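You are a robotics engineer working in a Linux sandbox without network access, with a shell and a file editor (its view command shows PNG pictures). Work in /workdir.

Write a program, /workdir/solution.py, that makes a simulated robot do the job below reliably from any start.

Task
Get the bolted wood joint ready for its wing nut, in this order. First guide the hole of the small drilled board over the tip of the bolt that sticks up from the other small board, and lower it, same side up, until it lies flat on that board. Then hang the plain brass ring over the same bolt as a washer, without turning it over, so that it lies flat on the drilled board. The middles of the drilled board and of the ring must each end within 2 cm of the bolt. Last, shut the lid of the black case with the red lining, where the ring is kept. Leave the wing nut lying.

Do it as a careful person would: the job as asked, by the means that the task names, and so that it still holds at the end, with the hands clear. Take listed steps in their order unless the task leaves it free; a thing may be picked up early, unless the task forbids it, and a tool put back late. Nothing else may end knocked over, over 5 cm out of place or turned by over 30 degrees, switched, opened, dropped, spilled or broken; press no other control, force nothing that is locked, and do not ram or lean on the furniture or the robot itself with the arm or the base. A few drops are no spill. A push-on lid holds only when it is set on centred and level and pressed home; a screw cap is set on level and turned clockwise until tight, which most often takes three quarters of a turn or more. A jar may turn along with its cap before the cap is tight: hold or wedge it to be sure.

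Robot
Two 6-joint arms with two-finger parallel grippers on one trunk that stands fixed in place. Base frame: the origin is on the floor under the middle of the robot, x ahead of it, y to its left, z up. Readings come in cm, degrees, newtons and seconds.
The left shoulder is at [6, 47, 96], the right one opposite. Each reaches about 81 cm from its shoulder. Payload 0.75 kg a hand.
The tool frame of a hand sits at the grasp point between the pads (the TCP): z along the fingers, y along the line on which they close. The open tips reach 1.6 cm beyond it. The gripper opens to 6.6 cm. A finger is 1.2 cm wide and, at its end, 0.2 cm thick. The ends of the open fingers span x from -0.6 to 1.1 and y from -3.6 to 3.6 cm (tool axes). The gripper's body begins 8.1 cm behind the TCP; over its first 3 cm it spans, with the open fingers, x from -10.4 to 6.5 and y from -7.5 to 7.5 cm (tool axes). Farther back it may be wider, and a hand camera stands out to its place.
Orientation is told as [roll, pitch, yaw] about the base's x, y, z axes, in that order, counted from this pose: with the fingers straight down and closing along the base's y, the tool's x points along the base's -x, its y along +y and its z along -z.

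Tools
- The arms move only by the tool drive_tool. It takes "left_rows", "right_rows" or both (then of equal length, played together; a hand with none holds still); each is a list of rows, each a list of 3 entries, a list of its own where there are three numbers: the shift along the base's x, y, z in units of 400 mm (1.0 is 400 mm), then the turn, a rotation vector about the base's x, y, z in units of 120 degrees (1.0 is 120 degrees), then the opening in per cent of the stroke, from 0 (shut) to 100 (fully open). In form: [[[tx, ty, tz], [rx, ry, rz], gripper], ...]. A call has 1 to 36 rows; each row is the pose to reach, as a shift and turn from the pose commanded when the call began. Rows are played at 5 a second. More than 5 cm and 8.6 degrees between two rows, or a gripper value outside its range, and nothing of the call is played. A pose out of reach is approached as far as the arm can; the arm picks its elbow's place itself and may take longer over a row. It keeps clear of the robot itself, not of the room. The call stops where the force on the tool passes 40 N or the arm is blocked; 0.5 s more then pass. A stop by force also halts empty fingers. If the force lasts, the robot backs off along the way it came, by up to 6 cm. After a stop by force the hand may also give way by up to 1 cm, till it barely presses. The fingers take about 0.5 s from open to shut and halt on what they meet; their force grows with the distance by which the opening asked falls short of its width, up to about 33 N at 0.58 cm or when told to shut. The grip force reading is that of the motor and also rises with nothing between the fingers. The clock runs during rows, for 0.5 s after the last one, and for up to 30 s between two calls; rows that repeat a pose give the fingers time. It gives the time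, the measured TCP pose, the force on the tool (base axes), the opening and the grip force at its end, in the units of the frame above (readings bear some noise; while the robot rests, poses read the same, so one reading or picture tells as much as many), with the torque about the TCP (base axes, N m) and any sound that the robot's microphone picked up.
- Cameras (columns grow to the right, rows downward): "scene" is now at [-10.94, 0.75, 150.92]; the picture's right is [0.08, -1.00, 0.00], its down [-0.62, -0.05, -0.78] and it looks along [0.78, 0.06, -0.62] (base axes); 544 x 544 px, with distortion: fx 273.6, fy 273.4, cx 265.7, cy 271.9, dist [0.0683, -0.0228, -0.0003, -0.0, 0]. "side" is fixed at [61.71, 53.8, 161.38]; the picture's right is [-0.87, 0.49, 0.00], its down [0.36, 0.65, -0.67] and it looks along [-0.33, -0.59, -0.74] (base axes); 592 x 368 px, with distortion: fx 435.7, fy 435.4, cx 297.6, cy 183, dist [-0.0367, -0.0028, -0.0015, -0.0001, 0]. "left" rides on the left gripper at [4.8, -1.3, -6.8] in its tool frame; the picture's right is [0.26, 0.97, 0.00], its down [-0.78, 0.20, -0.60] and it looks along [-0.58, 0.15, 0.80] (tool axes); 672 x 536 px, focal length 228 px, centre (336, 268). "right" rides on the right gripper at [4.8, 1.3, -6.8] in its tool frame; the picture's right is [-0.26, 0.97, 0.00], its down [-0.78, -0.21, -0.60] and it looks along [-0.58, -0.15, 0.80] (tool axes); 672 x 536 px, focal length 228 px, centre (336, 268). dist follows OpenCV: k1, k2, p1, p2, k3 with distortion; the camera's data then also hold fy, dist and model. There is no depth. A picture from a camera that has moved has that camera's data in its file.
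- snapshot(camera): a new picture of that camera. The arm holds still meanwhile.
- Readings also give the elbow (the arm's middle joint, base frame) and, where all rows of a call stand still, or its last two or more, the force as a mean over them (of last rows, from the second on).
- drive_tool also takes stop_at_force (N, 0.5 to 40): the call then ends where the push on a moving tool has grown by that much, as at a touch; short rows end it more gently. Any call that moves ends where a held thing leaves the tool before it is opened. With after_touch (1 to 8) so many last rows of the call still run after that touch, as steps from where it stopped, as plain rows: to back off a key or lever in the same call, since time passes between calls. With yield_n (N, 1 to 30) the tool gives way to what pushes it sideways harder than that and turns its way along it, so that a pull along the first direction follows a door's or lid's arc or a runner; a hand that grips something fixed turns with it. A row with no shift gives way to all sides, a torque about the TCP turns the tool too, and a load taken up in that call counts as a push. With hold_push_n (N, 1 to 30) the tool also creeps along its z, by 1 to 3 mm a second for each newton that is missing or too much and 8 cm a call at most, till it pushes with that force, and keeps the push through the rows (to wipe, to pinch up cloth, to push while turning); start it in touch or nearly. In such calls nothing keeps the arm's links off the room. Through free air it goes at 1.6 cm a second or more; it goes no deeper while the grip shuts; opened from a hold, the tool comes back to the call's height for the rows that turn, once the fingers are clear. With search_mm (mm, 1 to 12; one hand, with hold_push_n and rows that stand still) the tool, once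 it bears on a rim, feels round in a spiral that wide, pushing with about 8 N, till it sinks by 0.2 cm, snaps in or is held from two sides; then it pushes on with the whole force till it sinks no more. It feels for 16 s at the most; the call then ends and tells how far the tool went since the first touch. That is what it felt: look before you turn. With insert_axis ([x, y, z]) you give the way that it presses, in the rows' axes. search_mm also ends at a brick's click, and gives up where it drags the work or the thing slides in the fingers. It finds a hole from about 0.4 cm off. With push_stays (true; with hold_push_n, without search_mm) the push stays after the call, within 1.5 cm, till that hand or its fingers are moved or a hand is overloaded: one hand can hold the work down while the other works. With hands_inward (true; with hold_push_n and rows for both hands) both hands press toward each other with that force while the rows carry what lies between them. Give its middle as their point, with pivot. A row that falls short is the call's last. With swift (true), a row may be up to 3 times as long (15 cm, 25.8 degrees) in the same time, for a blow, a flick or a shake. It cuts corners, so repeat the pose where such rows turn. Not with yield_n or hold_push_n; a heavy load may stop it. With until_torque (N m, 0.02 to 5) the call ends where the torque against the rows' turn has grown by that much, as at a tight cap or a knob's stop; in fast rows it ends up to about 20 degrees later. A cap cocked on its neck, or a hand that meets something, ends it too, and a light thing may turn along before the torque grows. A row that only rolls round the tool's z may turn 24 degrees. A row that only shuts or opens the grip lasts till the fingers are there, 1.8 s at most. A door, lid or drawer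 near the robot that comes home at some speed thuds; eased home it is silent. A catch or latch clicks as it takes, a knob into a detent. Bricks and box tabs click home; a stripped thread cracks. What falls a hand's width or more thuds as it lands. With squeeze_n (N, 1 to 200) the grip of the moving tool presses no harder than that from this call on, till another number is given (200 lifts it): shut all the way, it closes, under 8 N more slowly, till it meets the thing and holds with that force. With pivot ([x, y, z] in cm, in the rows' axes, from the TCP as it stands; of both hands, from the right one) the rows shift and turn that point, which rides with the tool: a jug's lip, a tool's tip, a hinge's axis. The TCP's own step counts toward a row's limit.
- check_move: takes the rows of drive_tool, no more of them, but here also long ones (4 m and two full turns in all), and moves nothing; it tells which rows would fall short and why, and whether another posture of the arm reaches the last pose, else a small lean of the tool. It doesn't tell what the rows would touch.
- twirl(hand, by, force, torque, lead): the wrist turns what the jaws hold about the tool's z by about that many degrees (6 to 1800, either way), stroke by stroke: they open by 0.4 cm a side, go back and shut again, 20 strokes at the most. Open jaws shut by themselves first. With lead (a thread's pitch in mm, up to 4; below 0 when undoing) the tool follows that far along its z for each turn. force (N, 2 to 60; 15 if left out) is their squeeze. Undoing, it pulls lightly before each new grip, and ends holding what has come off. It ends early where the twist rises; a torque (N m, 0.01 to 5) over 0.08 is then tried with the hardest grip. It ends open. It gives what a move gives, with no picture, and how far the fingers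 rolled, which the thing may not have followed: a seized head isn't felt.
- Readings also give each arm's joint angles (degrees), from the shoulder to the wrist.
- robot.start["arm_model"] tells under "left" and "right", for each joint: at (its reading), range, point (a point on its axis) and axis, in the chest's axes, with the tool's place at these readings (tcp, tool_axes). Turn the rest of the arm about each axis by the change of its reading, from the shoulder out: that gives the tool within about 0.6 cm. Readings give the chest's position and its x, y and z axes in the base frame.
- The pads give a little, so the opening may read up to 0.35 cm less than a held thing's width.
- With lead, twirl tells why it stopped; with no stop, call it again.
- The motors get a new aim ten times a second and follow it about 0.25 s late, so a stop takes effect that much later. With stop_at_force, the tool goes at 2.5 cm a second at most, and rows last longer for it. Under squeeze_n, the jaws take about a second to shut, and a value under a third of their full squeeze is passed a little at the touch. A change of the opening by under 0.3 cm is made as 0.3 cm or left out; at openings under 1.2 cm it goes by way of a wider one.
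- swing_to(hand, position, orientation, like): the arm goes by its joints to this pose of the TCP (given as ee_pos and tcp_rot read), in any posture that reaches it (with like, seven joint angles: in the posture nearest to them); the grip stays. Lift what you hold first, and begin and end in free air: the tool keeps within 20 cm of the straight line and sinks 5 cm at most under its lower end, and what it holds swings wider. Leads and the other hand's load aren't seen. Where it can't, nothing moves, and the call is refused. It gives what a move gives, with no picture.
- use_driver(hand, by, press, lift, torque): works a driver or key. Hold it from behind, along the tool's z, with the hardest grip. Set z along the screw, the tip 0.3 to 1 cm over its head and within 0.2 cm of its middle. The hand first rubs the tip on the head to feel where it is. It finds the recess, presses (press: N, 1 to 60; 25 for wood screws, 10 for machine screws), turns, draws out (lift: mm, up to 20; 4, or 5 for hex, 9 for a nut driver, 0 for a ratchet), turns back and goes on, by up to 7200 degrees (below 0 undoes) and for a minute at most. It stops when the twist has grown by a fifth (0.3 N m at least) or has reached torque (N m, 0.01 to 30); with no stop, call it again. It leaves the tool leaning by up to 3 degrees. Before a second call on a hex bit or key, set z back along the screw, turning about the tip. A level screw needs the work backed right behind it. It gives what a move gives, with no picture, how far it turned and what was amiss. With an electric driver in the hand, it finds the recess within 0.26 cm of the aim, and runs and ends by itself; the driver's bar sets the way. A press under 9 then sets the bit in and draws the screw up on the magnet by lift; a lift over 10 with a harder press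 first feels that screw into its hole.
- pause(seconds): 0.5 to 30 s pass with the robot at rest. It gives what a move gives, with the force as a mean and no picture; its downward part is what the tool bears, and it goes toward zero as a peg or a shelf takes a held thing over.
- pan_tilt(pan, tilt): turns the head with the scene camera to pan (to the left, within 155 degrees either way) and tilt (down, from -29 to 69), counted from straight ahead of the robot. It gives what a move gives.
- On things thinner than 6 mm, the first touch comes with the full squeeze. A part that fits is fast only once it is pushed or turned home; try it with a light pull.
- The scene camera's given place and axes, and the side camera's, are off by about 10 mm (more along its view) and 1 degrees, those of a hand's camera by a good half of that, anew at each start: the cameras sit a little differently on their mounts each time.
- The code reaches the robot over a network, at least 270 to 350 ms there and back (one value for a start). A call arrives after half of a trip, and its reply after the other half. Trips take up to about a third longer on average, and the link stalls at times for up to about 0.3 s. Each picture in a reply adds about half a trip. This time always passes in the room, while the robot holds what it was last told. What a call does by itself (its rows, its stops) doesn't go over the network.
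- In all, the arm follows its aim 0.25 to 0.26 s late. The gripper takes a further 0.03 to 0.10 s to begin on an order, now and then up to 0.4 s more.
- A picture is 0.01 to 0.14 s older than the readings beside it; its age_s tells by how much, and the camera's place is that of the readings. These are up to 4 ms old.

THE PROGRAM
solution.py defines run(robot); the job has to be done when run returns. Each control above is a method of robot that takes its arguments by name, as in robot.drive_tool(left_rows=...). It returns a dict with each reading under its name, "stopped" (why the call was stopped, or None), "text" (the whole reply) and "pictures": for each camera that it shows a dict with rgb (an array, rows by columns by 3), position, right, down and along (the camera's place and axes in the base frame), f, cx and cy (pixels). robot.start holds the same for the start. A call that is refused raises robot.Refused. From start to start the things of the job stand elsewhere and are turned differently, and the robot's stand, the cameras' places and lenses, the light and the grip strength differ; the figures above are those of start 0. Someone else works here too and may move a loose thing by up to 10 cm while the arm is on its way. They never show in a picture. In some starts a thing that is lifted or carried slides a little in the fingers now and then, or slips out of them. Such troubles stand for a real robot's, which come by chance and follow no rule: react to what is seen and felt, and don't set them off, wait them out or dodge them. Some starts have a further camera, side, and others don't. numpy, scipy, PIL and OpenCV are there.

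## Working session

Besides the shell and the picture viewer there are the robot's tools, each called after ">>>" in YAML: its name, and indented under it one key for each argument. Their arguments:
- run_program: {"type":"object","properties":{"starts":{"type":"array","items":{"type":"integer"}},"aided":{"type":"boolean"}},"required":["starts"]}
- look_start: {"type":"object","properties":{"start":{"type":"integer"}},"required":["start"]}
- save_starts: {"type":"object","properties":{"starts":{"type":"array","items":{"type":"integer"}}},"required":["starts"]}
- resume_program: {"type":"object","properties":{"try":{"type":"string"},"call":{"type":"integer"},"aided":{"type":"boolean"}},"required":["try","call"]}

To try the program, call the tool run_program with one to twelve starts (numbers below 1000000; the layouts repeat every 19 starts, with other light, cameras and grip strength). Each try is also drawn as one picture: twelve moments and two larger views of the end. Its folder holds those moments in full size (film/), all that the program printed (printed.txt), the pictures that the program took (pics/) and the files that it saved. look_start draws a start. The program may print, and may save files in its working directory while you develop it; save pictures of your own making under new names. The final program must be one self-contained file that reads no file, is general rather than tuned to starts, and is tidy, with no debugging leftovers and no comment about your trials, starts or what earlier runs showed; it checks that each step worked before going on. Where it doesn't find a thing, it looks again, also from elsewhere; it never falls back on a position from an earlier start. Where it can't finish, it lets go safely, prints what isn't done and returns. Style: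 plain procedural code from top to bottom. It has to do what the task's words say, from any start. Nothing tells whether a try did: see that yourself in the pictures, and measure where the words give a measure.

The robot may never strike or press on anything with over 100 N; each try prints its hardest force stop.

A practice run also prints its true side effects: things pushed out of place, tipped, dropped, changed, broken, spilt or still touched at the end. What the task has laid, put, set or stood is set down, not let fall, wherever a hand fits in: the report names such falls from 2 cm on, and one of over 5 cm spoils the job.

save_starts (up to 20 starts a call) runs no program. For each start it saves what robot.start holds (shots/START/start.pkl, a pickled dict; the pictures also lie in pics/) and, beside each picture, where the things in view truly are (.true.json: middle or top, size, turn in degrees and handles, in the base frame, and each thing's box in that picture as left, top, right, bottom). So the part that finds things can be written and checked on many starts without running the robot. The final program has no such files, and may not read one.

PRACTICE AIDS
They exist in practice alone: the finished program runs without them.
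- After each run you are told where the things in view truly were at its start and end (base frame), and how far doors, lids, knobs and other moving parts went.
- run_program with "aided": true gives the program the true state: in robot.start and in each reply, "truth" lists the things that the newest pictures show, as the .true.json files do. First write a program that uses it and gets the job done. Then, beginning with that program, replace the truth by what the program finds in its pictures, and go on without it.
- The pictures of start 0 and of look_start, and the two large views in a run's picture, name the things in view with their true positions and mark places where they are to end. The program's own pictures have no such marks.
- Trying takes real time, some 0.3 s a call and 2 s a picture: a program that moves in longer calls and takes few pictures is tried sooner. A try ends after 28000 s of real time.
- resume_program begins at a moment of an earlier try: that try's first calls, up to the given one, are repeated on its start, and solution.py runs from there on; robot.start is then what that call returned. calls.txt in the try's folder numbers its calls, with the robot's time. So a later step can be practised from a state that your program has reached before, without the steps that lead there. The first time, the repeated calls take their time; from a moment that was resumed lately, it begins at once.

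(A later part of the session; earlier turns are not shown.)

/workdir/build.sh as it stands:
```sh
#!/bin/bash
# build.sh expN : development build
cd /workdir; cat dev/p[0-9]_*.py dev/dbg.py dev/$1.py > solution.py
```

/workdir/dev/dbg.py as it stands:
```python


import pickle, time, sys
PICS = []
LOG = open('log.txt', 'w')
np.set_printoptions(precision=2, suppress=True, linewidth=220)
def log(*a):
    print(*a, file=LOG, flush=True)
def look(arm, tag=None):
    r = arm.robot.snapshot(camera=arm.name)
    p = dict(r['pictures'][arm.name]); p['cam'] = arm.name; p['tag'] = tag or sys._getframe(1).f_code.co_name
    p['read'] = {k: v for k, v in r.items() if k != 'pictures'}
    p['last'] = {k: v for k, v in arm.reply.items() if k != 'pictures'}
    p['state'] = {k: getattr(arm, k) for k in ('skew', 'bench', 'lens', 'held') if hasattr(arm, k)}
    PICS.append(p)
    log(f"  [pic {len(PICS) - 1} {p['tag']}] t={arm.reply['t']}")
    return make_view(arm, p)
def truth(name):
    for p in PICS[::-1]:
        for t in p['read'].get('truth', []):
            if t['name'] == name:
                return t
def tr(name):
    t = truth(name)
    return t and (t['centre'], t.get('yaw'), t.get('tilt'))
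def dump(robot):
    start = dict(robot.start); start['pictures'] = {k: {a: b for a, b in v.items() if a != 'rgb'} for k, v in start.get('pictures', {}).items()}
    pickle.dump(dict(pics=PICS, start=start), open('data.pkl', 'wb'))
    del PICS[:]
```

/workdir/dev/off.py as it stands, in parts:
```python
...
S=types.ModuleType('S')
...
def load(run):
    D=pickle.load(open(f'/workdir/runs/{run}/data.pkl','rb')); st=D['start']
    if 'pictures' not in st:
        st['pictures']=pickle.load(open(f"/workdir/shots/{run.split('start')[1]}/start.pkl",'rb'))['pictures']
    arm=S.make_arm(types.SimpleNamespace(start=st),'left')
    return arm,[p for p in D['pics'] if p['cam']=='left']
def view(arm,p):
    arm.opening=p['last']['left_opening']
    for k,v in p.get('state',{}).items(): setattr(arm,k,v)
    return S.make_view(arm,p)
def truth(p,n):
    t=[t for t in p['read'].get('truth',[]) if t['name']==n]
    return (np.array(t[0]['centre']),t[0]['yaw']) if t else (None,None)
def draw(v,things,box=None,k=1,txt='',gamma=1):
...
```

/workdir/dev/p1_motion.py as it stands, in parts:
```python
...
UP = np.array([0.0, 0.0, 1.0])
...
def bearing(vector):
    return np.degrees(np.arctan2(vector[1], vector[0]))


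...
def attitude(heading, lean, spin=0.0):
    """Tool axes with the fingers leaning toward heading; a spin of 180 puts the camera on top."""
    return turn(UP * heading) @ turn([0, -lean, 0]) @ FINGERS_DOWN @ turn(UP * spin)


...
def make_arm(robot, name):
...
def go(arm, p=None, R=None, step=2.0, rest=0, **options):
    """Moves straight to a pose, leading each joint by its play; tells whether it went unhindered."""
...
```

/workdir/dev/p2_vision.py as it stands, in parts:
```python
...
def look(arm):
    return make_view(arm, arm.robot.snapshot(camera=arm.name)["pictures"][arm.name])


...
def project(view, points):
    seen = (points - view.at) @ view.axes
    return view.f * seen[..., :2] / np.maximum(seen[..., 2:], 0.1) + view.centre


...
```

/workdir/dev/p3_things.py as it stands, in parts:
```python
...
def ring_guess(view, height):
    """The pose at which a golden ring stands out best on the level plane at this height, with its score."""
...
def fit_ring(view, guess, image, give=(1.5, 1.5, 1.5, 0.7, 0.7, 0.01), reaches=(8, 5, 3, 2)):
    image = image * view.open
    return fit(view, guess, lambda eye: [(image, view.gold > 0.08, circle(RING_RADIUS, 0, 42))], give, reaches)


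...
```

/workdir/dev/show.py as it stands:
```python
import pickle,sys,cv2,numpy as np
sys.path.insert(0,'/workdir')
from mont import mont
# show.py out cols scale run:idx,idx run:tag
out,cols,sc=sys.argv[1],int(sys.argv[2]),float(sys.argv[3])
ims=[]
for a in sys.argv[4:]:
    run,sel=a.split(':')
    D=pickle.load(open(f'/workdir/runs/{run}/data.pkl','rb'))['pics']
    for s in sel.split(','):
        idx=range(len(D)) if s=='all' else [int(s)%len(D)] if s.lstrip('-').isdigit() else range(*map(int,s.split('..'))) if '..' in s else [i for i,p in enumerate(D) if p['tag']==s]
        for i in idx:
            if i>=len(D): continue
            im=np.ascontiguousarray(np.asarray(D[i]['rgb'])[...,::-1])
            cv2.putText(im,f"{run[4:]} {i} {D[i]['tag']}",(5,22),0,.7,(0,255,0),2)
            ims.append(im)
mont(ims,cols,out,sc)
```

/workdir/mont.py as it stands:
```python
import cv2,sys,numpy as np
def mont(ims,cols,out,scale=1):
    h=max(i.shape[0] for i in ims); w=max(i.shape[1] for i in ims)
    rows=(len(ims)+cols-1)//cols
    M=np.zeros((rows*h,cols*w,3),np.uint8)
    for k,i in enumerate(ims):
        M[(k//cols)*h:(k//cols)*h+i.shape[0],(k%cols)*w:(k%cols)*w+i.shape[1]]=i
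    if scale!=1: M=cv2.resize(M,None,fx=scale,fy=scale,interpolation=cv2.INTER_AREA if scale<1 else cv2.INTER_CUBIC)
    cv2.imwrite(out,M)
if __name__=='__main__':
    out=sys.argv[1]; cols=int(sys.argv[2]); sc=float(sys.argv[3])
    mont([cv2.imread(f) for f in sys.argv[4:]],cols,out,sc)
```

>>> run_program:
  starts: [0,1]
  aided: true

```text
start 0: the program crashed; ended at 70 s after 47 calls; force stops 0; side effects: none; picture: runs/009_start0/film.png
truly, at the start (base frame, cm): drilled board middle [39.1, 24.4, 80.9], turned -90.0 degrees; board with bolt middle [44.4, 6.4, 83.1], turned 22.0 degrees; brass ring middle [37.9, -10.3, 85.4], turned -90.0 degrees; red-lined case lid middle [52.7, -15.4, 92.2], turned to 104.0 degrees (shut 0.0, open 104.0); cleaner spray trigger middle [41.7, -30.1, 102.6], turned to -0.0 degrees (shut 0.0, open 22.0); buffing pad middle [37.9, -10.3, 82.9], turned -90.0 degrees; weed control spray trigger middle [50.9, -29.5, 102.6], turned to -0.0 degrees (shut 0.0, open 22.0); cleaner spray bottle middle [39.3, -32.8, 93.5], turned -132.0 degrees; red-lined case middle [42.0, -14.8, 82.5], turned -93.0 degrees; coiled black cable middle [43.8, -18.4, 81.6]; weed control spray bottle middle [48.5, -32.2, 93.5], turned -132.0 degrees; glue bottle cap middle [30.8, -48.3, 91.1], turned -150.0 degrees; wing nut middle [57.0, 13.0, 81.0], turned -90.0 degrees; small screwdriver middle [52.7, 31.2, 82.0], turned -2.0 degrees; glue bottle middle [30.8, -48.3, 86.2], turned -150.0 degrees; smoked plastic case lid middle [69.9, -12.2, 104.3], turned to -0.0 degrees (shut 0.0, open 100.0)
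truly, at the end (base frame, cm): drilled board middle [39.1, 24.4, 80.9], turned -90.0 degrees; board with bolt middle [44.4, 6.4, 83.1], turned 22.0 degrees; brass ring middle [44.5, 6.3, 82.3], turned -71.0 degrees; red-lined case lid middle [52.7, -15.4, 92.2], turned to 104.0 degrees (shut 0.0, open 104.0); cleaner spray trigger middle [41.7, -30.1, 102.6], turned to -0.0 degrees (shut 0.0, open 22.0); weed control spray trigger middle [50.9, -29.5, 102.6], turned to -0.0 degrees (shut 0.0, open 22.0); buffing pad middle [37.8, -10.4, 82.9], turned -90.0 degrees; small screwdriver middle [52.7, 31.2, 82.0], turned -2.0 degrees; cleaner spray bottle middle [39.3, -32.8, 93.5], turned -132.0 degrees; pliers handle middle [48.7, 33.6, 80.4], turned to 0.0 degrees (shut 0.0, open 30.0); red-lined case middle [42.0, -14.8, 82.5], turned -93.0 degrees; coiled black cable middle [43.8, -18.4, 81.6]; wing nut middle [57.0, 13.0, 81.0], turned -90.0 degrees; pliers middle [48.5, 35.5, 80.4], turned -12.0 degrees; weed control spray bottle middle [48.5, -32.2, 93.5], turned -132.0 degrees; bent chrome tube middle [57.7, 30.3, 81.1], turned -106.0 degrees
truly, parts that move: red-lined case lid turns from 0 (shut) to 104 (open) degrees: 104 at the start, 104 to 104 on the way, 104 at the end; cleaner spray trigger turns from 0 (shut) to 22 (open) degrees: -0 at the start, -0 to -0 on the way, -0 at the end; weed control spray trigger turns from 0 (shut) to 22 (open) degrees: -0 at the start, -0 to -0 on the way, -0 at the end; smoked plastic case lid turns from 0 (shut) to 100 (open) degrees: -0 at the start, -0 to -0 on the way, -0 at the end; pliers handle turns from 0 (shut) to 30 (open) degrees: 0 at the start, 0 to 0 on the way, 0 at the end; parts organiser lid turns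 from 0 (shut) to 92 (open) degrees: -0 at the start, -0 to -0 on the way, -0 at the end
Traceback (most recent call last):
  File "solution.py", line 561, in run
    go(Rt,tip(104,21,4.5),R); log(Rt.q,Rt.p)
    ~~^^^^^^^^^^^^^^^^^^^^^^
  File "solution.py", line 130, in go
    path = line(arm, arm.p if p is None else np.array(p, float), arm.R if R is None else R, step)
  File "solution.py", line 124, in line
    raise Trouble(f"the {arm.name} arm does not reach {np.round(p, 1).tolist()}")
<run_path>.Trouble: the right arm does not reach [58.7, -10.8, 104.9]

start 1: the program crashed; ended at 70 s after 47 calls; force stops 0; side effects: none; picture: runs/009_start1/film.png
truly, at the start (base frame, cm): drilled board middle [44.2, 20.6, 80.9], turned -90.0 degrees; board with bolt middle [49.9, 4.2, 83.1], turned -50.0 degrees; brass ring middle [42.9, -15.3, 85.4], turned -90.0 degrees; red-lined case lid middle [57.7, -20.4, 92.2], turned to 104.0 degrees (shut 0.0, open 104.0); cleaner spray trigger middle [46.7, -35.1, 102.6], turned to -0.0 degrees (shut 0.0, open 22.0); weed control spray trigger middle [55.9, -34.5, 102.6], turned to -0.0 degrees (shut 0.0, open 22.0); cleaner spray bottle middle [44.3, -37.8, 93.5], turned -132.0 degrees; buffing pad middle [42.9, -15.3, 82.9], turned -90.0 degrees; weed control spray bottle middle [53.5, -37.2, 93.5], turned -132.0 degrees; red-lined case middle [47.0, -19.8, 82.5], turned -93.0 degrees; coiled black cable middle [48.8, -23.4, 81.6]; glue bottle cap middle [35.8, -53.3, 91.1], turned -150.0 degrees; glue bottle middle [35.8, -53.3, 86.2], turned -150.0 degrees; putty tin middle [46.3, -58.5, 90.8], turned -150.0 degrees; smoked plastic case lid middle [74.9, -17.1, 104.3], turned to -0.0 degrees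 (shut 0.0, open 100.0); steel rod middle [50.3, -61.2, 97.2], turned 2.0 degrees
truly, at the end (base frame, cm): drilled board middle [44.2, 20.6, 80.9], turned -90.0 degrees; board with bolt middle [49.9, 4.2, 83.1], turned -50.0 degrees; brass ring middle [49.9, 4.2, 82.3], turned -73.0 degrees; red-lined case lid middle [57.7, -20.4, 92.2], turned to 104.0 degrees (shut 0.0, open 104.0); cleaner spray trigger middle [46.7, -35.1, 102.6], turned to -0.0 degrees (shut 0.0, open 22.0); small screwdriver middle [57.7, 26.2, 82.0], turned -2.0 degrees; buffing pad middle [42.9, -15.3, 82.9], turned -90.0 degrees; pliers handle middle [53.7, 28.6, 80.4], turned to 0.0 degrees (shut 0.0, open 30.0); pliers middle [53.5, 30.5, 80.4], turned -12.0 degrees; weed control spray trigger middle [55.9, -34.5, 102.6], turned to -0.0 degrees (shut 0.0, open 22.0); red-lined case middle [47.0, -19.8, 82.5], turned -93.0 degrees; cleaner spray bottle middle [44.3, -37.8, 93.5], turned -132.0 degrees; coiled black cable middle [48.8, -23.4, 81.6]; bent chrome tube middle [62.6, 25.3, 81.1], turned -106.0 degrees; wing nut middle [62.0, 8.0, 81.0], turned -90.0 degrees; weed control spray bottle middle [53.5, -37.2, 93.5], turned -132.0 degrees
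truly, parts that move: red-lined case lid turns from 0 (shut) to 104 (open) degrees: 104 at the start, 104 to 104 on the way, 104 at the end; cleaner spray trigger turns from 0 (shut) to 22 (open) degrees: -0 at the start, -0 to -0 on the way, -0 at the end; weed control spray trigger turns from 0 (shut) to 22 (open) degrees: -0 at the start, -0 to -0 on the way, -0 at the end; smoked plastic case lid turns from 0 (shut) to 100 (open) degrees: -0 at the start, -0 to -0 on the way, -0 at the end; pliers handle turns from 0 (shut) to 30 (open) degrees: 0 at the start, 0 to 0 on the way, 0 at the end; parts organiser lid turns from 0 (shut) to 92 (open) degrees: -0 at the start, -0 to -0 on the way, -0 at the end
Traceback (most recent call last):
  File "solution.py", line 561, in run
    go(Rt,tip(104,21,4.5),R); log(Rt.q,Rt.p)
    ~~^^^^^^^^^^^^^^^^^^^^^^
  File "solution.py", line 130, in go
    path = line(arm, arm.p if p is None else np.array(p, float), arm.R if R is None else R, step)
  File "solution.py", line 124, in line
    raise Trouble(f"the {arm.name} arm does not reach {np.round(p, 1).tolist()}")
<run_path>.Trouble: the right arm does not reach [45.6, -0.4, 106.2]
```

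```bash
cd /workdir && grep -v '\[pic' runs/009_start0/log.txt; grep -v '\[pic' runs/009_start1/log.txt; python3 dev/show.py v/a.png 4 0.6 009_start0:3,8,9,11,13,16,18,20 009_start1:3,8,9,11,13,16,18,20
```

```text
(np.int64(331), 817) [ 2.01 -2.43 -2.84] 79.54063670349935
(np.int64(677), 865) [ 2.05 -2.54 -2.66] 79.59272754737876
case [ 42.02 -13.81  84.25] [np.float64(1.0)] [ 0.1  -0.98] ring [38.04 -9.45 84.71] [np.float64(1.0)] [-4.15 -4.2   0.38] ([37.9, -10.3, 85.4], -90.0, 0)
4 case [ 42.16 -14.03  84.51] [1.] [ 0.73 -1.23] ring [37.84 -9.41 84.42] [0.67] [-4.38 -4.56 -0.24] low [0.01 0.11 3.63] ([37.9, -10.3, 85.4], -90.0, 0)
1.8 case [ 42.25 -14.05  84.54] [1.] [ 0.62 -1.39] ring [37.89 -9.42 84.57] [0.6] [-4.4  -4.58 -0.13] low [-0.24  0.26  1.23] ([37.9, -10.3, 85.4], -90.0, 0)
0.8 case [ 42.26 -14.07  84.56] [1.] [ 0.57 -1.33] ring [37.92 -9.4  84.68] [0.6] [-4.45 -4.57 -0.03] low [-0.11  0.02  0.29] ([37.9, -10.3, 85.4], -90.0, 0)
0 case [ 42.28 -14.09  84.55] [1.] [ 0.56 -1.33] ring [37.9  -9.44 84.67] [0.64] [-4.42 -4.6  -0.03] low [-0.01  0.17 -0.26] ([37.9, -10.3, 85.4], -90.0, 0)
0 case [ 42.29 -14.08  84.55] [1.] [ 0.56 -1.36] ring [37.94 -9.44 84.72] [0.67] [-4.42 -4.57  0.02] low [-0.01  0.12 -0.29] ([37.9, -10.3, 85.4], -90.0, 0)
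grip 5.04 33.0 None
[37.82 -9.56 84.69] [np.float64(0.7272727272727273)] [0.01 0.11 1.34] ([37.8, -10.4, 85.4], -90.0, 0) ([37.8, -10.4, 82.9], -90.0, 0)
lift [ 0.05 -0.14  0.33] [np.float64(0.71875)] 5.04 ([37.7, -10.4, 86.4], -90.0, 1) ([37.8, -10.4, 82.9], -90.0, 0) ([44.4, 6.4, 83.1], 22.0, 0)
lift [ 0.09 -0.11  0.4 ] [np.float64(0.625)] 5.04 ([37.8, -10.5, 90.4], -90.0, 1) ([37.8, -10.4, 82.9], -90.0, 0) ([44.4, 6.4, 83.1], 22.0, 0)
carry [ 0.15 -0.08  0.48] [np.float64(0.7419354838709677)] 5.04 ([38.0, 1.4, 93.5], -90.0, 1) ([37.8, -10.4, 82.9], -90.0, 0) ([44.4, 6.4, 83.1], 22.0, 0)
over [0.25 0.   0.45] [np.float64(0.8709677419354839)] 5.04 ([45.1, 5.4, 91.2], -71.0, 1) ([37.8, -10.4, 82.9], -90.0, 0) ([44.4, 6.4, 83.1], 22.0, 0)
over [0.25 0.   0.46] [np.float64(0.9032258064516129)] 5.04 ([44.2, 6.3, 88.2], -71.0, 1) ([37.8, -10.4, 82.9], -90.0, 0) ([44.4, 6.4, 83.1], 22.0, 0)
over [ 0.05  0.08 -0.14] [np.float64(0.5757575757575758)] 5.04 ([44.3, 6.4, 85.0], -71.0, 1) ([37.8, -10.4, 82.9], -90.0, 0) ([44.4, 6.4, 83.1], 22.0, 0)
over [ 0.04  0.06 -0.13] [np.float64(0.3939393939393939)] 5.04 ([44.3, 6.5, 83.2], -71.0, 1) ([37.8, -10.4, 82.9], -90.0, 0) ([44.4, 6.4, 83.1], 22.0, 0)
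over [0.19 0.04 0.22] [np.float64(0.5161290322580645)] 5.04 ([44.5, 6.3, 82.9], -71.0, 1) ([37.8, -10.4, 82.9], -90.0, 0) ([44.4, 6.4, 83.1], 22.0, 0)
open [ 0.25  0.12 -0.2 ] [np.float64(0.9285714285714286)] 6.59 ([44.5, 6.3, 82.3], -71.0, 0) ([37.8, -10.4, 82.9], -90.0, 0) ([44.4, 6.4, 83.1], 22.0, 0)
up [0. 0. 0.] [np.float64(0.0)] 6.59 ([44.5, 6.3, 82.3], -71.0, 0) ([37.8, -10.4, 82.9], -90.0, 0) ([44.4, 6.4, 83.1], 22.0, 0)
hinge [ 49.92 -10.22  84.23] ([42.0, -14.8, 82.5], -93.0, 0)
[ 66.35  -1.45  85.43 -20.37  83.32  56.13]
(np.int64(309), 752) [ 0.46  1.7  -2.99] 80.39438793886448
(np.int64(522), 731) [ 0.49  1.77 -3.1 ] 80.42607478394613
case [ 49.14 -17.62  84.03] [np.float64(0.7272727272727273)] [ 0.54 -4.76] ring [ 42.47 -15.79  85.1 ] [np.float64(0.9523809523809523)] [ 6.78 -1.5   0.85] ([42.9, -15.3, 85.4], -90.0, 0)
4 case [ 48.86 -17.78  83.75] [0.35] [-0.04 -2.86] ring [ 42.41 -15.69  85.31] [0.98] [ 6.59 -1.68  1.45] low [-0.08 -0.11  2.88] ([42.9, -15.3, 85.4], -90.0, 0)
1.8 case [ 48.68 -17.7   83.44] [0.5] [-1.88 -1.4 ] ring [ 42.41 -15.71  85.34] [0.93] [ 6.35 -1.51  2.05] low [-0.08  0.35  1.07] ([42.9, -15.3, 85.4], -90.0, 0)
0.8 case [ 48.65 -17.66  83.36] [0.55] [-1.41 -0.68] ring [ 42.38 -15.71  85.31] [0.88] [ 6.36 -1.45  2.08] low [-0.18  0.19  0.75] ([42.9, -15.3, 85.4], -90.0, 0)
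0 case [ 48.64 -17.58  83.23] [0.58] [-0.11 -0.58] ring [ 42.4  -15.71  85.32] [0.76] [ 6.37 -1.38  2.08] low [-0.06  0.14 -0.35] ([42.9, -15.3, 85.4], -90.0, 0)
0 case [ 48.6  -17.51  83.1 ] [0.58] [-0.24 -0.03] ring [ 42.43 -15.72  85.31] [0.83] [ 6.29 -1.28  2.23] low [-0.02  0.13 -0.54] ([42.9, -15.3, 85.4], -90.0, 0)
grip 5.04 33.0 None
[ 42.21 -15.9   84.84] [np.float64(0.6388888888888888)] [-0.15  0.28  1.61] ([42.9, -15.4, 85.4], -90.0, 0) ([42.9, -15.3, 82.9], -90.0, 0)
lift [0.07 0.1  0.32] [np.float64(0.8181818181818182)] 5.04 ([42.8, -15.5, 86.6], -91.0, 0) ([42.9, -15.3, 82.9], -90.0, 0) ([49.9, 4.2, 83.1], -50.0, 0)
lift [0.12 0.13 0.39] [np.float64(0.875)] 5.04 ([42.7, -15.8, 90.4], -91.0, 1) ([42.9, -15.3, 82.9], -90.0, 0) ([49.9, 4.2, 83.1], -50.0, 0)
carry [0.15 0.16 0.44] [np.float64(0.9032258064516129)] 4.99 ([43.1, -3.6, 93.3], -93.0, 1) ([42.9, -15.3, 82.9], -90.0, 0) ([49.9, 4.2, 83.1], -50.0, 0)
over [0.14 0.22 0.45] [np.float64(0.967741935483871)] 4.99 ([51.1, 4.6, 91.3], -72.0, 1) ([42.9, -15.3, 82.9], -90.0, 0) ([49.9, 4.2, 83.1], -50.0, 0)
over [0.13 0.22 0.47] [np.float64(0.9032258064516129)] 4.99 ([49.8, 4.4, 88.1], -72.0, 0) ([42.9, -15.3, 82.9], -90.0, 0) ([49.9, 4.2, 83.1], -50.0, 0)
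over [0.15 0.2  0.42] [np.float64(0.9354838709677419)] 4.97 ([49.9, 4.4, 84.9], -73.0, 2) ([42.9, -15.3, 82.9], -90.0, 0) ([49.9, 4.2, 83.1], -50.0, 0)
over [0.16 0.2  0.39] [np.float64(0.9032258064516129)] 4.97 ([50.0, 4.2, 83.3], -73.0, 2) ([42.9, -15.3, 82.9], -90.0, 0) ([49.9, 4.2, 83.1], -50.0, 0)
over [0.16 0.2  0.4 ] [np.float64(0.7741935483870968)] 4.97 ([49.9, 4.2, 82.6], -73.0, 2) ([42.9, -15.3, 82.9], -90.0, 0) ([49.9, 4.2, 83.1], -50.0, 0)
open [0.13 0.18 0.02] [np.float64(0.8333333333333334)] 6.58 ([49.9, 4.2, 82.3], -73.0, 0) ([42.9, -15.3, 82.9], -90.0, 0) ([49.9, 4.2, 83.1], -50.0, 0)
up [ 0.09 -0.07  0.01] [np.float64(0.023809523809523808)] 6.58 ([49.9, 4.2, 82.3], -73.0, 0) ([42.9, -15.3, 82.9], -90.0, 0) ([49.9, 4.2, 83.1], -50.0, 0)
hinge [45.64 -9.72 84.67] ([47.0, -19.8, 82.5], -93.0, 0)
[ 66.46  -1.51  85.32 -20.33  83.43  56.18]
```

View /workdir/v/a.png

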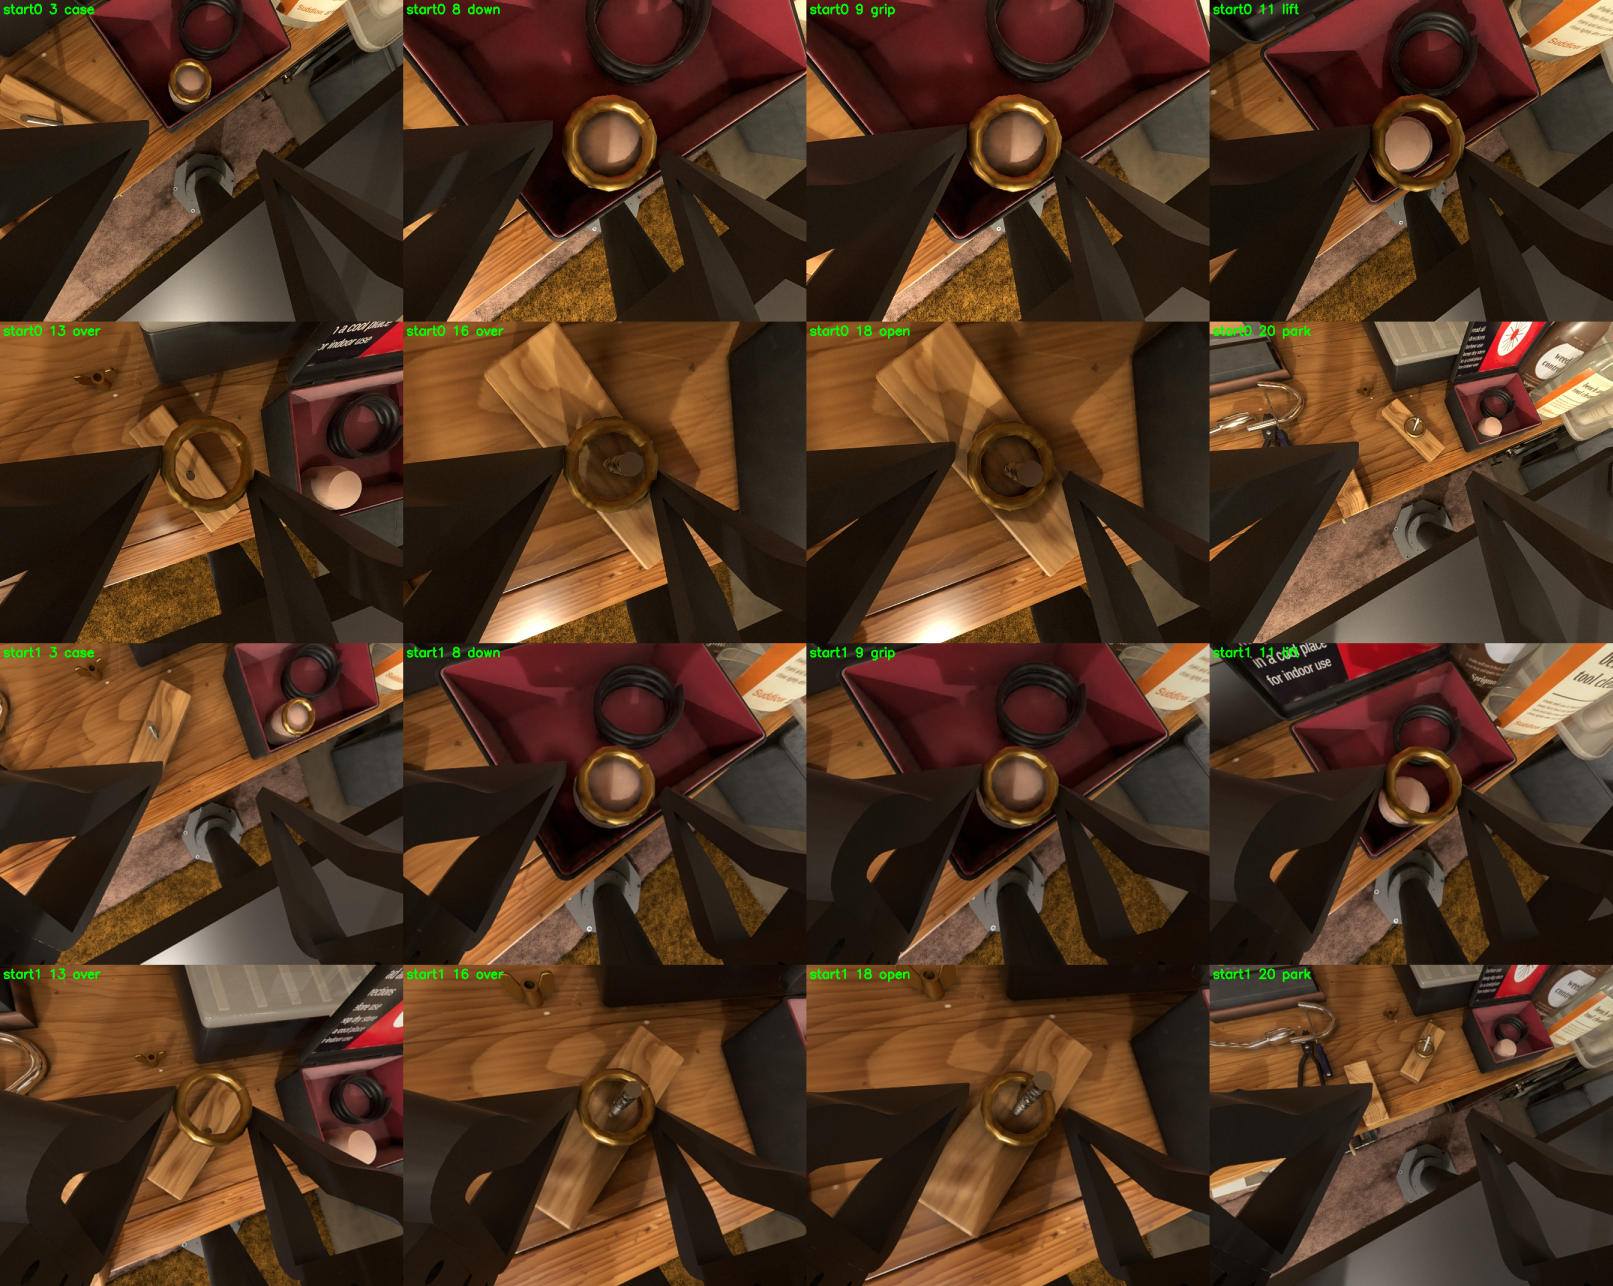

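```bash
cd /workdir/dev && cat > t11.py <<'E'
from off import *
ims=[]
for run in ('009_start0','009_start1'):
    arm,P=load(run)
    for i in (4,8,11,16):
        v=view(arm,P[i]); g=S.ring_guess(v,truth(P[i],'brass ring')[0][2]+arm.bench-80)
        r=S.fit_ring(v,g,v.rgb[...,1]-v.rgb[...,2]+20)
        c=S.project(v,r.at); print(v.f,v.rgb.shape,c,r.at,(r.at-v.at)@v.axes,arm.lens.at)
        ims.append(draw(v,[r],(c[0]-95,c[1]-95,190,190),2,gamma=.7))
mont(ims,4,'/workdir/v/a.png')
E
python3 t11.py
```

```text
228.5 (536, 672, 3) [333.55 240.97] [38.03 -9.5  85.14] [-0.09 -1.28 11.03] [ 3.91 -1.32 -5.37]
228.5 (536, 672, 3) [346.07 248.01] [37.92 -9.45 84.72] [ 0.37 -0.68  7.91] [ 3.91 -1.32 -5.37]
228.5 (536, 672, 3) [344.69 247.85] [37.77 -9.66 89.71] [ 0.31 -0.67  7.79] [ 3.91 -1.32 -5.37]
228.5 (536, 672, 3) [349.53 243.05] [44.32  7.28 82.92] [ 0.46 -0.8   7.46] [ 3.91 -1.32 -5.37]
228.5 (536, 672, 3) [335.61 252.68] [ 42.4  -15.69  85.33] [ 0.01 -0.78 12.07] [ 4.09 -1.85 -6.51]
228.5 (536, 672, 3) [358.54 235.36] [ 42.39 -15.75  85.32] [ 0.89 -1.24  8.8 ] [ 4.09 -1.85 -6.51]
228.5 (536, 672, 3) [359.93 235.93] [ 42.2  -16.21  90.28] [ 0.94 -1.21  8.76] [ 4.09 -1.85 -6.51]
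228.5 (536, 672, 3) [358.22 236.35] [49.3   3.39 83.2 ] [ 0.89 -1.21  8.91] [ 4.09 -1.85 -6.51]
```

View /workdir/v/a.png

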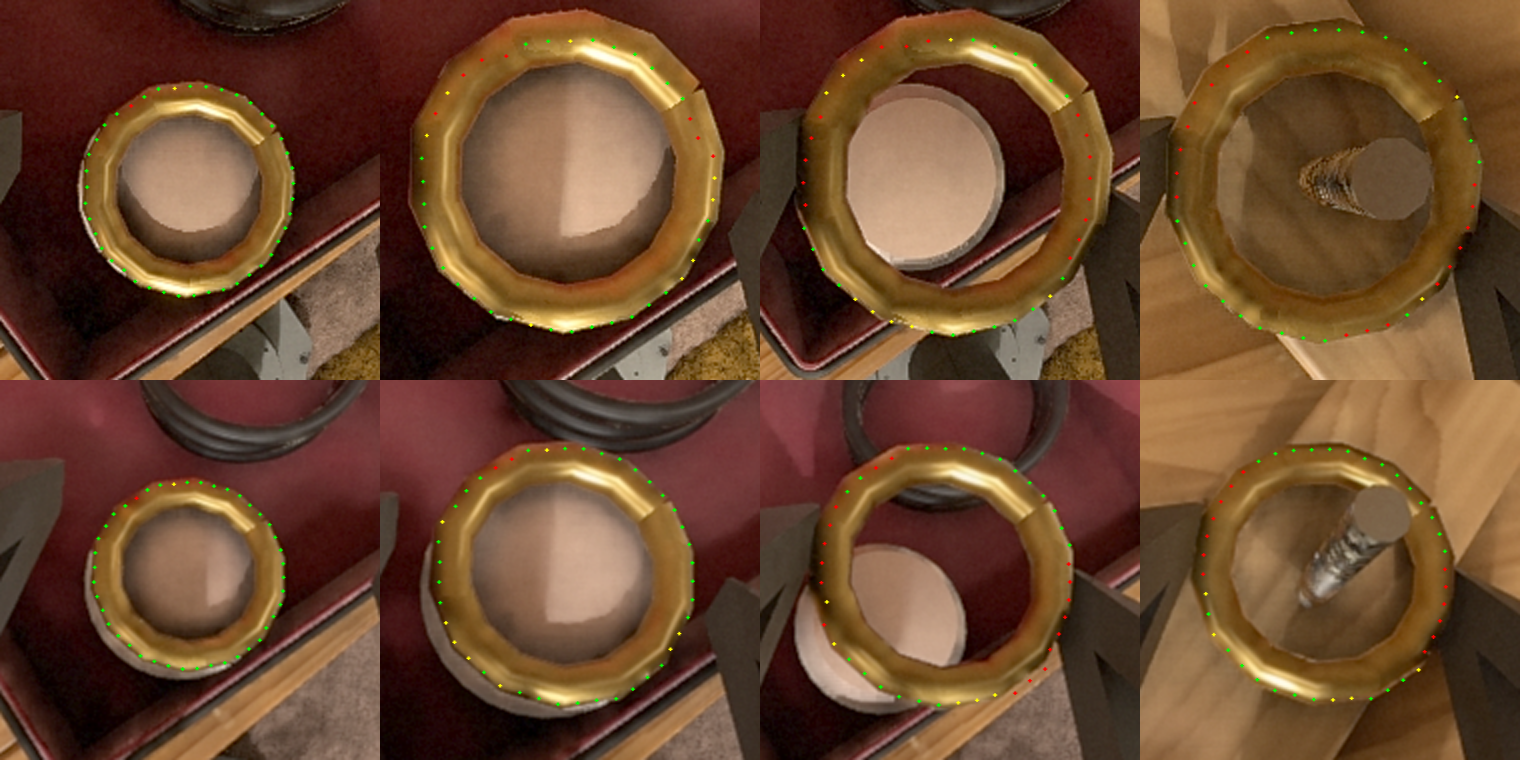

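```bash
cd /workdir/dev && cat > exp8.py <<'E'


def lidnow(arm):
    r=arm.robot.snapshot(camera='scene')
    t=[t for t in r['truth'] if t['name'] in('red-lined case lid','red-lined case')]
    return [a.get('now',a['centre']) for a in t]
def run(robot):
    global LOG
    LOG=open('log.txt','w')
    L,Rt=make_arm(robot,'left'),make_arm(robot,'right')
    try:
        lid=[t for t in robot.start['truth'] if t['name']=='red-lined case lid'][0]
        go(Rt,[22,-30,116],attitude(0,0))
        go(L,[34,14,110],attitude(0,10,90))
        R=attitude(0,30,180)
        go(L,[36,12,105],R)
        go(L,[34,18,98],attitude(-35,55,180)); look(L,'park')
        left=np.array(lid['axis']); back=np.cross(left,UP)
        hinge=np.array(lid['pivot'])+3*left
        Rt.grip=0
        h=bearing(hinge+8*back-Rt.shoulder)
        R=attitude(h,33)
        def tip(angle,along,off):
            a=np.radians(angle); return hinge+along*(-np.cos(a)*back+np.sin(a)*UP)+off*(np.sin(a)*back+np.cos(a)*UP)-R@[0,0,1.6]
        go(Rt,[28,-14,112],R); log(Rt.q)
        go(Rt,tip(104,18.5,2),R); log(Rt.q,Rt.p)
        go(Rt,tip(104,17.5,4.5),R); log(Rt.q,Rt.p)
        go(Rt,tip(104,13.5,4.5),R,step=1); log(Rt.q,Rt.p,Rt.reply['stopped'],lidnow(Rt)); look(L,'lid'); look(Rt,'lid')
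        for a in (100,90,80,70,60,45,30,15,5,0,-3):
            go(Rt,tip(a,13.5,2.6),R,step=1,rest=1); log(a,Rt.p-tip(a,13.5,2.6),Rt.reply['right_wrist_force'],Rt.reply['stopped'],[k for k in Rt.reply if not k.startswith(('left','right'))],Rt.reply.get('sound'),lidnow(Rt))
            if a in (80,45,0): look(L,'lid')
        log(Rt.reply['text'][:1500])
        go(Rt,Rt.p+10*UP,R); log(lidnow(Rt)); look(L,'end'); look(Rt,'end')
    finally:
        dump(robot)
E
cd .. && ./build.sh exp8
```

```text
(no output)
```

>>> run_program:
  starts: [0,1]
  aided: true

```text
start 0: the program ran to its end; ended at 59 s after 41 calls; force stops 0; side effects: none; picture: runs/010_start0/film.png
truly, at the start (base frame, cm): drilled board middle [39.1, 24.4, 80.9], turned -90.0 degrees; board with bolt middle [44.4, 6.4, 83.1], turned 22.0 degrees; brass ring middle [37.9, -10.3, 85.4], turned -90.0 degrees; red-lined case lid middle [52.7, -15.4, 92.2], turned to 104.0 degrees (shut 0.0, open 104.0); cleaner spray trigger middle [41.7, -30.1, 102.6], turned to -0.0 degrees (shut 0.0, open 22.0); buffing pad middle [37.9, -10.3, 82.9], turned -90.0 degrees; weed control spray trigger middle [50.9, -29.5, 102.6], turned to -0.0 degrees (shut 0.0, open 22.0); cleaner spray bottle middle [39.3, -32.8, 93.5], turned -132.0 degrees; red-lined case middle [42.0, -14.8, 82.5], turned -93.0 degrees; coiled black cable middle [43.8, -18.4, 81.6]; weed control spray bottle middle [48.5, -32.2, 93.5], turned -132.0 degrees; glue bottle cap middle [30.8, -48.3, 91.1], turned -150.0 degrees; wing nut middle [57.0, 13.0, 81.0], turned -90.0 degrees; small screwdriver middle [52.7, 31.2, 82.0], turned -2.0 degrees; glue bottle middle [30.8, -48.3, 86.2], turned -150.0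 degrees; smoked plastic case lid middle [69.9, -12.2, 104.3], turned to -0.0 degrees (shut 0.0, open 100.0)
truly, at the end (base frame, cm): drilled board middle [39.1, 24.4, 80.9], turned -90.0 degrees; board with bolt middle [44.4, 6.4, 83.1], turned 22.0 degrees; brass ring middle [37.9, -10.3, 85.4], turned -90.0 degrees; red-lined case lid middle [41.9, -14.8, 86.2], turned to -0.0 degrees (shut 0.0, open 104.0); buffing pad middle [37.9, -10.3, 82.9], turned -90.0 degrees; red-lined case middle [42.0, -14.8, 82.5], turned -93.0 degrees; cleaner spray trigger middle [41.7, -30.1, 102.6], turned to -0.0 degrees (shut 0.0, open 22.0); coiled black cable middle [43.8, -18.4, 81.6]; cleaner spray bottle middle [39.3, -32.8, 93.5], turned -132.0 degrees; weed control spray trigger middle [50.9, -29.5, 102.6], turned to -0.0 degrees (shut 0.0, open 22.0); weed control spray bottle middle [48.5, -32.2, 93.5], turned -132.0 degrees; small screwdriver middle [52.7, 31.2, 82.0], turned -2.0 degrees; pliers handle middle [48.7, 33.6, 80.4], turned to 0.0 degrees (shut 0.0, open 30.0); wing nut middle [57.0, 13.0, 81.0], turned -90.0 degrees; pliers middle [48.5, 35.5, 80.4], turned -12.0 degrees; bent chrome tube middle [57.7, 30.3, 81.1], turned -106.0 degrees
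truly, parts that move: red-lined case lid turns from 0 (shut) to 104 (open) degrees: 104 at the start, -0 to 104 on the way, -0 at the end; cleaner spray trigger turns from 0 (shut) to 22 (open) degrees: -0 at the start, -0 to -0 on the way, -0 at the end; weed control spray trigger turns from 0 (shut) to 22 (open) degrees: -0 at the start, -0 to -0 on the way, -0 at the end; smoked plastic case lid turns from 0 (shut) to 100 (open) degrees: -0 at the start, -0 to -0 on the way, -0 at the end; pliers handle turns from 0 (shut) to 30 (open) degrees: 0 at the start, 0 to 0 on the way, 0 at the end; clear storage box lid turns from 0 (shut) to 100 (open) degrees: -0 at the start, -0 to -0 on the way, -0 at the end; parts organiser lid turns from 0 (shut) to 92 (open) degrees: -0 at the start, -0 to -0 on the way, -0 at the end

start 1: the program ran to its end; ended at 57 s after 41 calls; force stops 0; side effects: none; picture: runs/010_start1/film.png
truly, at the start (base frame, cm): drilled board middle [44.2, 20.6, 80.9], turned -90.0 degrees; board with bolt middle [49.9, 4.2, 83.1], turned -50.0 degrees; brass ring middle [42.9, -15.3, 85.4], turned -90.0 degrees; red-lined case lid middle [57.7, -20.4, 92.2], turned to 104.0 degrees (shut 0.0, open 104.0); cleaner spray trigger middle [46.7, -35.1, 102.6], turned to -0.0 degrees (shut 0.0, open 22.0); weed control spray trigger middle [55.9, -34.5, 102.6], turned to -0.0 degrees (shut 0.0, open 22.0); cleaner spray bottle middle [44.3, -37.8, 93.5], turned -132.0 degrees; buffing pad middle [42.9, -15.3, 82.9], turned -90.0 degrees; weed control spray bottle middle [53.5, -37.2, 93.5], turned -132.0 degrees; red-lined case middle [47.0, -19.8, 82.5], turned -93.0 degrees; coiled black cable middle [48.8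, -23.4, 81.6]; glue bottle cap middle [35.8, -53.3, 91.1], turned -150.0 degrees; glue bottle middle [35.8, -53.3, 86.2], turned -150.0 degrees; putty tin middle [46.3, -58.5, 90.8], turned -150.0 degrees; smoked plastic case lid middle [74.9, -17.1, 104.3], turned to -0.0 degrees (shut 0.0, open 100.0); steel rod middle [50.3, -61.2, 97.2], turned 2.0 degrees
truly, at the end (base frame, cm): drilled board middle [44.2, 20.6, 80.9], turned -90.0 degrees; board with bolt middle [49.9, 4.2, 83.1], turned -50.0 degrees; brass ring middle [42.9, -15.3, 85.4], turned -90.0 degrees; red-lined case lid middle [47.0, -19.8, 86.5], turned to 2.6 degrees (shut 0.0, open 104.0); buffing pad middle [42.9, -15.3, 82.9], turned -90.0 degrees; red-lined case middle [47.0, -19.8, 82.5], turned -93.0 degrees; cleaner spray trigger middle [46.7, -35.1, 102.6], turned to -0.0 degrees (shut 0.0, open 22.0); coiled black cable middle [48.7, -23.4, 81.6]; cleaner spray bottle middle [44.3, -37.8, 93.5], turned -132.0 degrees; weed control spray trigger middle [55.9, -34.5, 102.6], turned to -0.0 degrees (shut 0.0, open 22.0); weed control spray bottle middle [53.5, -37.2, 93.5], turned -132.0 degrees; small screwdriver middle [57.7, 26.2, 82.0], turned -2.0 degrees; pliers handle middle [53.7, 28.6, 80.4], turned to 0.0 degrees (shut 0.0, open 30.0); pliers middle [53.5, 30.5, 80.4], turned -12.0 degrees; bent chrome tube middle [62.6, 25.3, 81.1], turned -106.0 degrees; smoked plastic case middle [75.0, -17.1, 101.0], turned -90.0 degrees
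truly, parts that move: red-lined case lid turns from 0 (shut) to 104 (open) degrees: 104 at the start, 2 to 104 on the way, 2.6 at the end; cleaner spray trigger turns from 0 (shut) to 22 (open) degrees: -0 at the start, -0 to -0 on the way, -0 at the end; weed control spray trigger turns from 0 (shut) to 22 (open) degrees: -0 at the start, -0 to -0 on the way, -0 at the end; smoked plastic case lid turns from 0 (shut) to 100 (open) degrees: -0 at the start, -0 to -0 on the way, -0 at the end; pliers handle turns from 0 (shut) to 30 (open) degrees: 0 at the start, 0 to 0 on the way, 0 at the end; clear storage box lid turns from 0 (shut) to 100 (open) degrees: -0 at the start, -0 to -0 on the way, -0 at the end; parts organiser lid turns from 0 (shut) to 92 (open) degrees: -0 at the start, -0 to -0 on the way, -0 at the end
```

```bash
cd /workdir && grep -v '\[pic' runs/010_start0/log.txt; grep -v '\[pic' runs/010_start1/log.txt | head -15; python3 dev/show.py v/a.png 4 0.6 010_start0:all 010_start1:all
```

```text
[ 64.29 -10.1   97.14 -17.4   66.34  33.92]
[34.22 27.89 61.91  0.49 57.65  0.29] [ 55.56 -13.12 103.  ]
[33.09 31.93 56.85  0.49 58.27 -0.49] [ 57.67 -13.16 102.19]
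[33.75 29.86 65.93 -0.2  49.65  0.45] [ 56.97 -13.01  99.57] None [103.3]
100 [0.11 0.06 1.06] [17.3, 10.2, 9.3] None ['stopped', 'text', 't', 'chest position', 'chest axes', 'head pan, tilt', 'truth', 'pictures'] None [92.4, [42.0, -14.8, 82.5]]
90 [-0.28 -0.04 -1.99] [15.7, 11.5, -1.3] None ['stopped', 'text', 't', 'chest position', 'chest axes', 'head pan, tilt', 'truth', 'pictures'] None [2.5, [42.0, -14.8, 82.5]]
80 [ 0.04 -0.01  0.08] [17.8, 13.7, 2.7] None ['stopped', 'text', 't', 'chest position', 'chest axes', 'head pan, tilt', 'truth', 'pictures'] None [2.5, [42.0, -14.8, 82.5]]
70 [-0.01 -0.1   0.13] [16.4, 13.0, 2.1] None ['stopped', 'text', 't', 'chest position', 'chest axes', 'head pan, tilt', 'truth', 'pictures'] None [2.5, [42.0, -14.8, 82.5]]
60 [-0.1   0.05  0.13] [14.0, 13.5, 2.4] None ['stopped', 'text', 't', 'chest position', 'chest axes', 'head pan, tilt', 'truth', 'pictures'] None [2.5, [42.0, -14.8, 82.5]]
45 [-0.03 -0.05  0.08] [12.8, 13.3, 0.7] None ['stopped', 'text', 't', 'chest position', 'chest axes', 'head pan, tilt', 'truth', 'pictures'] None [2.5, [42.0, -14.8, 82.5]]
30 [-0.06  0.    0.18] [11.8, 13.5, 0.4] None ['stopped', 'text', 't', 'chest position', 'chest axes', 'head pan, tilt', 'truth', 'pictures'] None [2.5, [42.0, -14.8, 82.5]]
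15 [-0.02 -0.14 -0.19] [2.4, 1.0, 7.8] None ['stopped', 'text', 't', 'chest position', 'chest axes', 'head pan, tilt', 'truth', 'pictures'] None [2.5, [42.0, -14.8, 82.5]]
5 [-0.   -0.01 -0.01] [2.2, 1.2, 6.8] None ['stopped', 'text', 't', 'chest position', 'chest axes', 'head pan, tilt', 'truth', 'pictures'] None [2.5, [42.0, -14.8, 82.5]]
0 [-0.03 -0.06  0.04] [1.5, 1.6, 6.1] None ['stopped', 'text', 't', 'chest position', 'chest axes', 'head pan, tilt', 'truth', 'pictures'] None [2.5, [42.0, -14.8, 82.5]]
-3 [0.11 0.03 0.37] [1.2, 0.2, 11.6] None ['stopped', 'text', 't', 'chest position', 'chest axes', 'head pan, tilt', 'truth', 'pictures'] None [1.6, [42.0, -14.8, 82.5]]
t: 54.7
left_ee_pos: [33.98, 18.51, 98.71]
left_tcp_rot: [1.8, 55.5, 146.2]
left_wrist_force: [2.7, -3.0, -0.8]
left_moment: [0.02, 0.01, 0.02]
left_opening: 6.59
left_grip_force: 0.1
left_joint angles: [52.1, -13.4, 0.0, 136.9, -81.7, 13.4, -88.1]
left_elbow: [5.3, 47.9, 126.61]
right_ee_pos: [35.62, -11.97, 88.6]
right_tcp_rot: [0.3, -33.6, 33.3]
right_wrist_force: [1.2, 0.2, 11.6]
right_moment: [-0.39, 0.16, -0.2]
right_opening: 0.0
right_grip_force: 24.3
right_joint angles: [54.7, 12.0, 0.0, 117.0, -31.4, 22.2, 47.4]
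right_elbow: [12.99, -37.2, 124.1]
right joints allow a turn about the tool's z of: [120.0, -220.0]
chest position: [-0.02, 0.0, 96.0]
chest axes: [[1.0, 0.0, 0.0001], [0.0, 1.0, 0.0], [-0.0001, 0.0, 1.0]]
head pan, tilt: [4.4, 38.4]
[-0.0, [42.0, -14.8, 82.5]]
[ 66.    -9.13  96.16 -20.91  68.96  41.57]
[28.04 32.08 55.4   0.39 59.86  0.8 ] [ 60.45 -17.9  102.75]
[26.94 37.48 47.17  0.61 62.6  -0.55] [ 62.68 -18.01 102.17]
[27.56 34.05 59.   -0.19 53.1   0.45] [ 61.73 -18.    99.33] None [102.8]
100 [-0.01 -0.05  0.67] [12.7, 6.4, 4.3] None ['stopped', 'text', 't', 'chest position', 'chest axes', 'head pan, tilt', 'truth', 'pictures'] None [91.6, [47.0, -19.8, 82.5]]
90 [ 0.03 -0.08 -1.17] [21.8, 11.6, 1.9] None ['stopped', 'text', 't', 'chest position', 'chest axes', 'head pan, tilt', 'truth', 'pictures'] None [78.8, [47.0, -19.8, 82.5]]
80 [-0.14  0.11  0.08] [20.7, 12.0, 3.0] None ['stopped', 'text', 't', 'chest position', 'chest axes', 'head pan, tilt', 'truth', 'pictures'] None [2.6, [47.0, -19.8, 82.5]]
70 [ 0.03 -0.15  0.16] [18.7, 11.5, 3.2] None ['stopped', 'text', 't', 'chest position', 'chest axes', 'head pan, tilt', 'truth', 'pictures'] None [2.6, [47.0, -19.8, 82.5]]
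60 [-0.01  0.16  0.01] [17.6, 12.0, 1.2] None ['stopped', 'text', 't', 'chest position', 'chest axes', 'head pan, tilt', 'truth', 'pictures'] None [2.6, [47.0, -19.8, 82.5]]
45 [-0.01 -0.18  0.27] [15.4, 11.7, 1.7] None ['stopped', 'text', 't', 'chest position', 'chest axes', 'head pan, tilt', 'truth', 'pictures'] None [2.6, [47.0, -19.8, 82.5]]
30 [-0.07 -0.05  0.14] [12.4, 9.1, -1.5] None ['stopped', 'text', 't', 'chest position', 'chest axes', 'head pan, tilt', 'truth', 'pictures'] None [2.6, [47.0, -19.8, 82.5]]
15 [-0.11 -0.07 -0.23] [2.8, 1.7, 6.7] None ['stopped', 'text', 't', 'chest position', 'chest axes', 'head pan, tilt', 'truth', 'pictures'] None [2.6, [47.0, -19.8, 82.5]]
5 [-0.06 -0.01  0.  ] [1.9, 1.6, 6.9] None ['stopped', 'text', 't', 'chest position', 'chest axes', 'head pan, tilt', 'truth', 'pictures'] None [2.6, [47.0, -19.8, 82.5]]
0 [-0.03 -0.01  0.06] [3.0, 2.3, 7.3] None ['stopped', 'text', 't', 'chest position', 'chest axes', 'head pan, tilt', 'truth', 'pictures'] None [2.6, [47.0, -19.8, 82.5]]
-3 [ 0.09 -0.02  0.34] [1.2, 0.9, 9.6] None ['stopped', 'text', 't', 'chest position', 'chest axes', 'head pan, tilt', 'truth', 'pictures'] None [2.0, [47.0, -19.8, 82.5]]
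```

```bash
cd /workdir && ls runs/010_start0; grep -ril 'click\|thud' runs/010_start0 | head; tail -12 runs/010_start0/calls.txt | cut -c1-220
```

```text
calls.txt
data.pkl
film
film.png
log.txt
pics
printed.txt
solution.py
runs/010_start0/data.pkl
30 48.3 s snapshot
31 50.2 s drive_tool
32 50.6 s snapshot
33 52.2 s drive_tool
34 52.6 s snapshot
35 53.1 s snapshot
36 54.7 s drive_tool
37 55.0 s snapshot
38 57.2 s drive_tool
39 57.6 s snapshot
40 58.1 s snapshot
41 58.7 s snapshot
```

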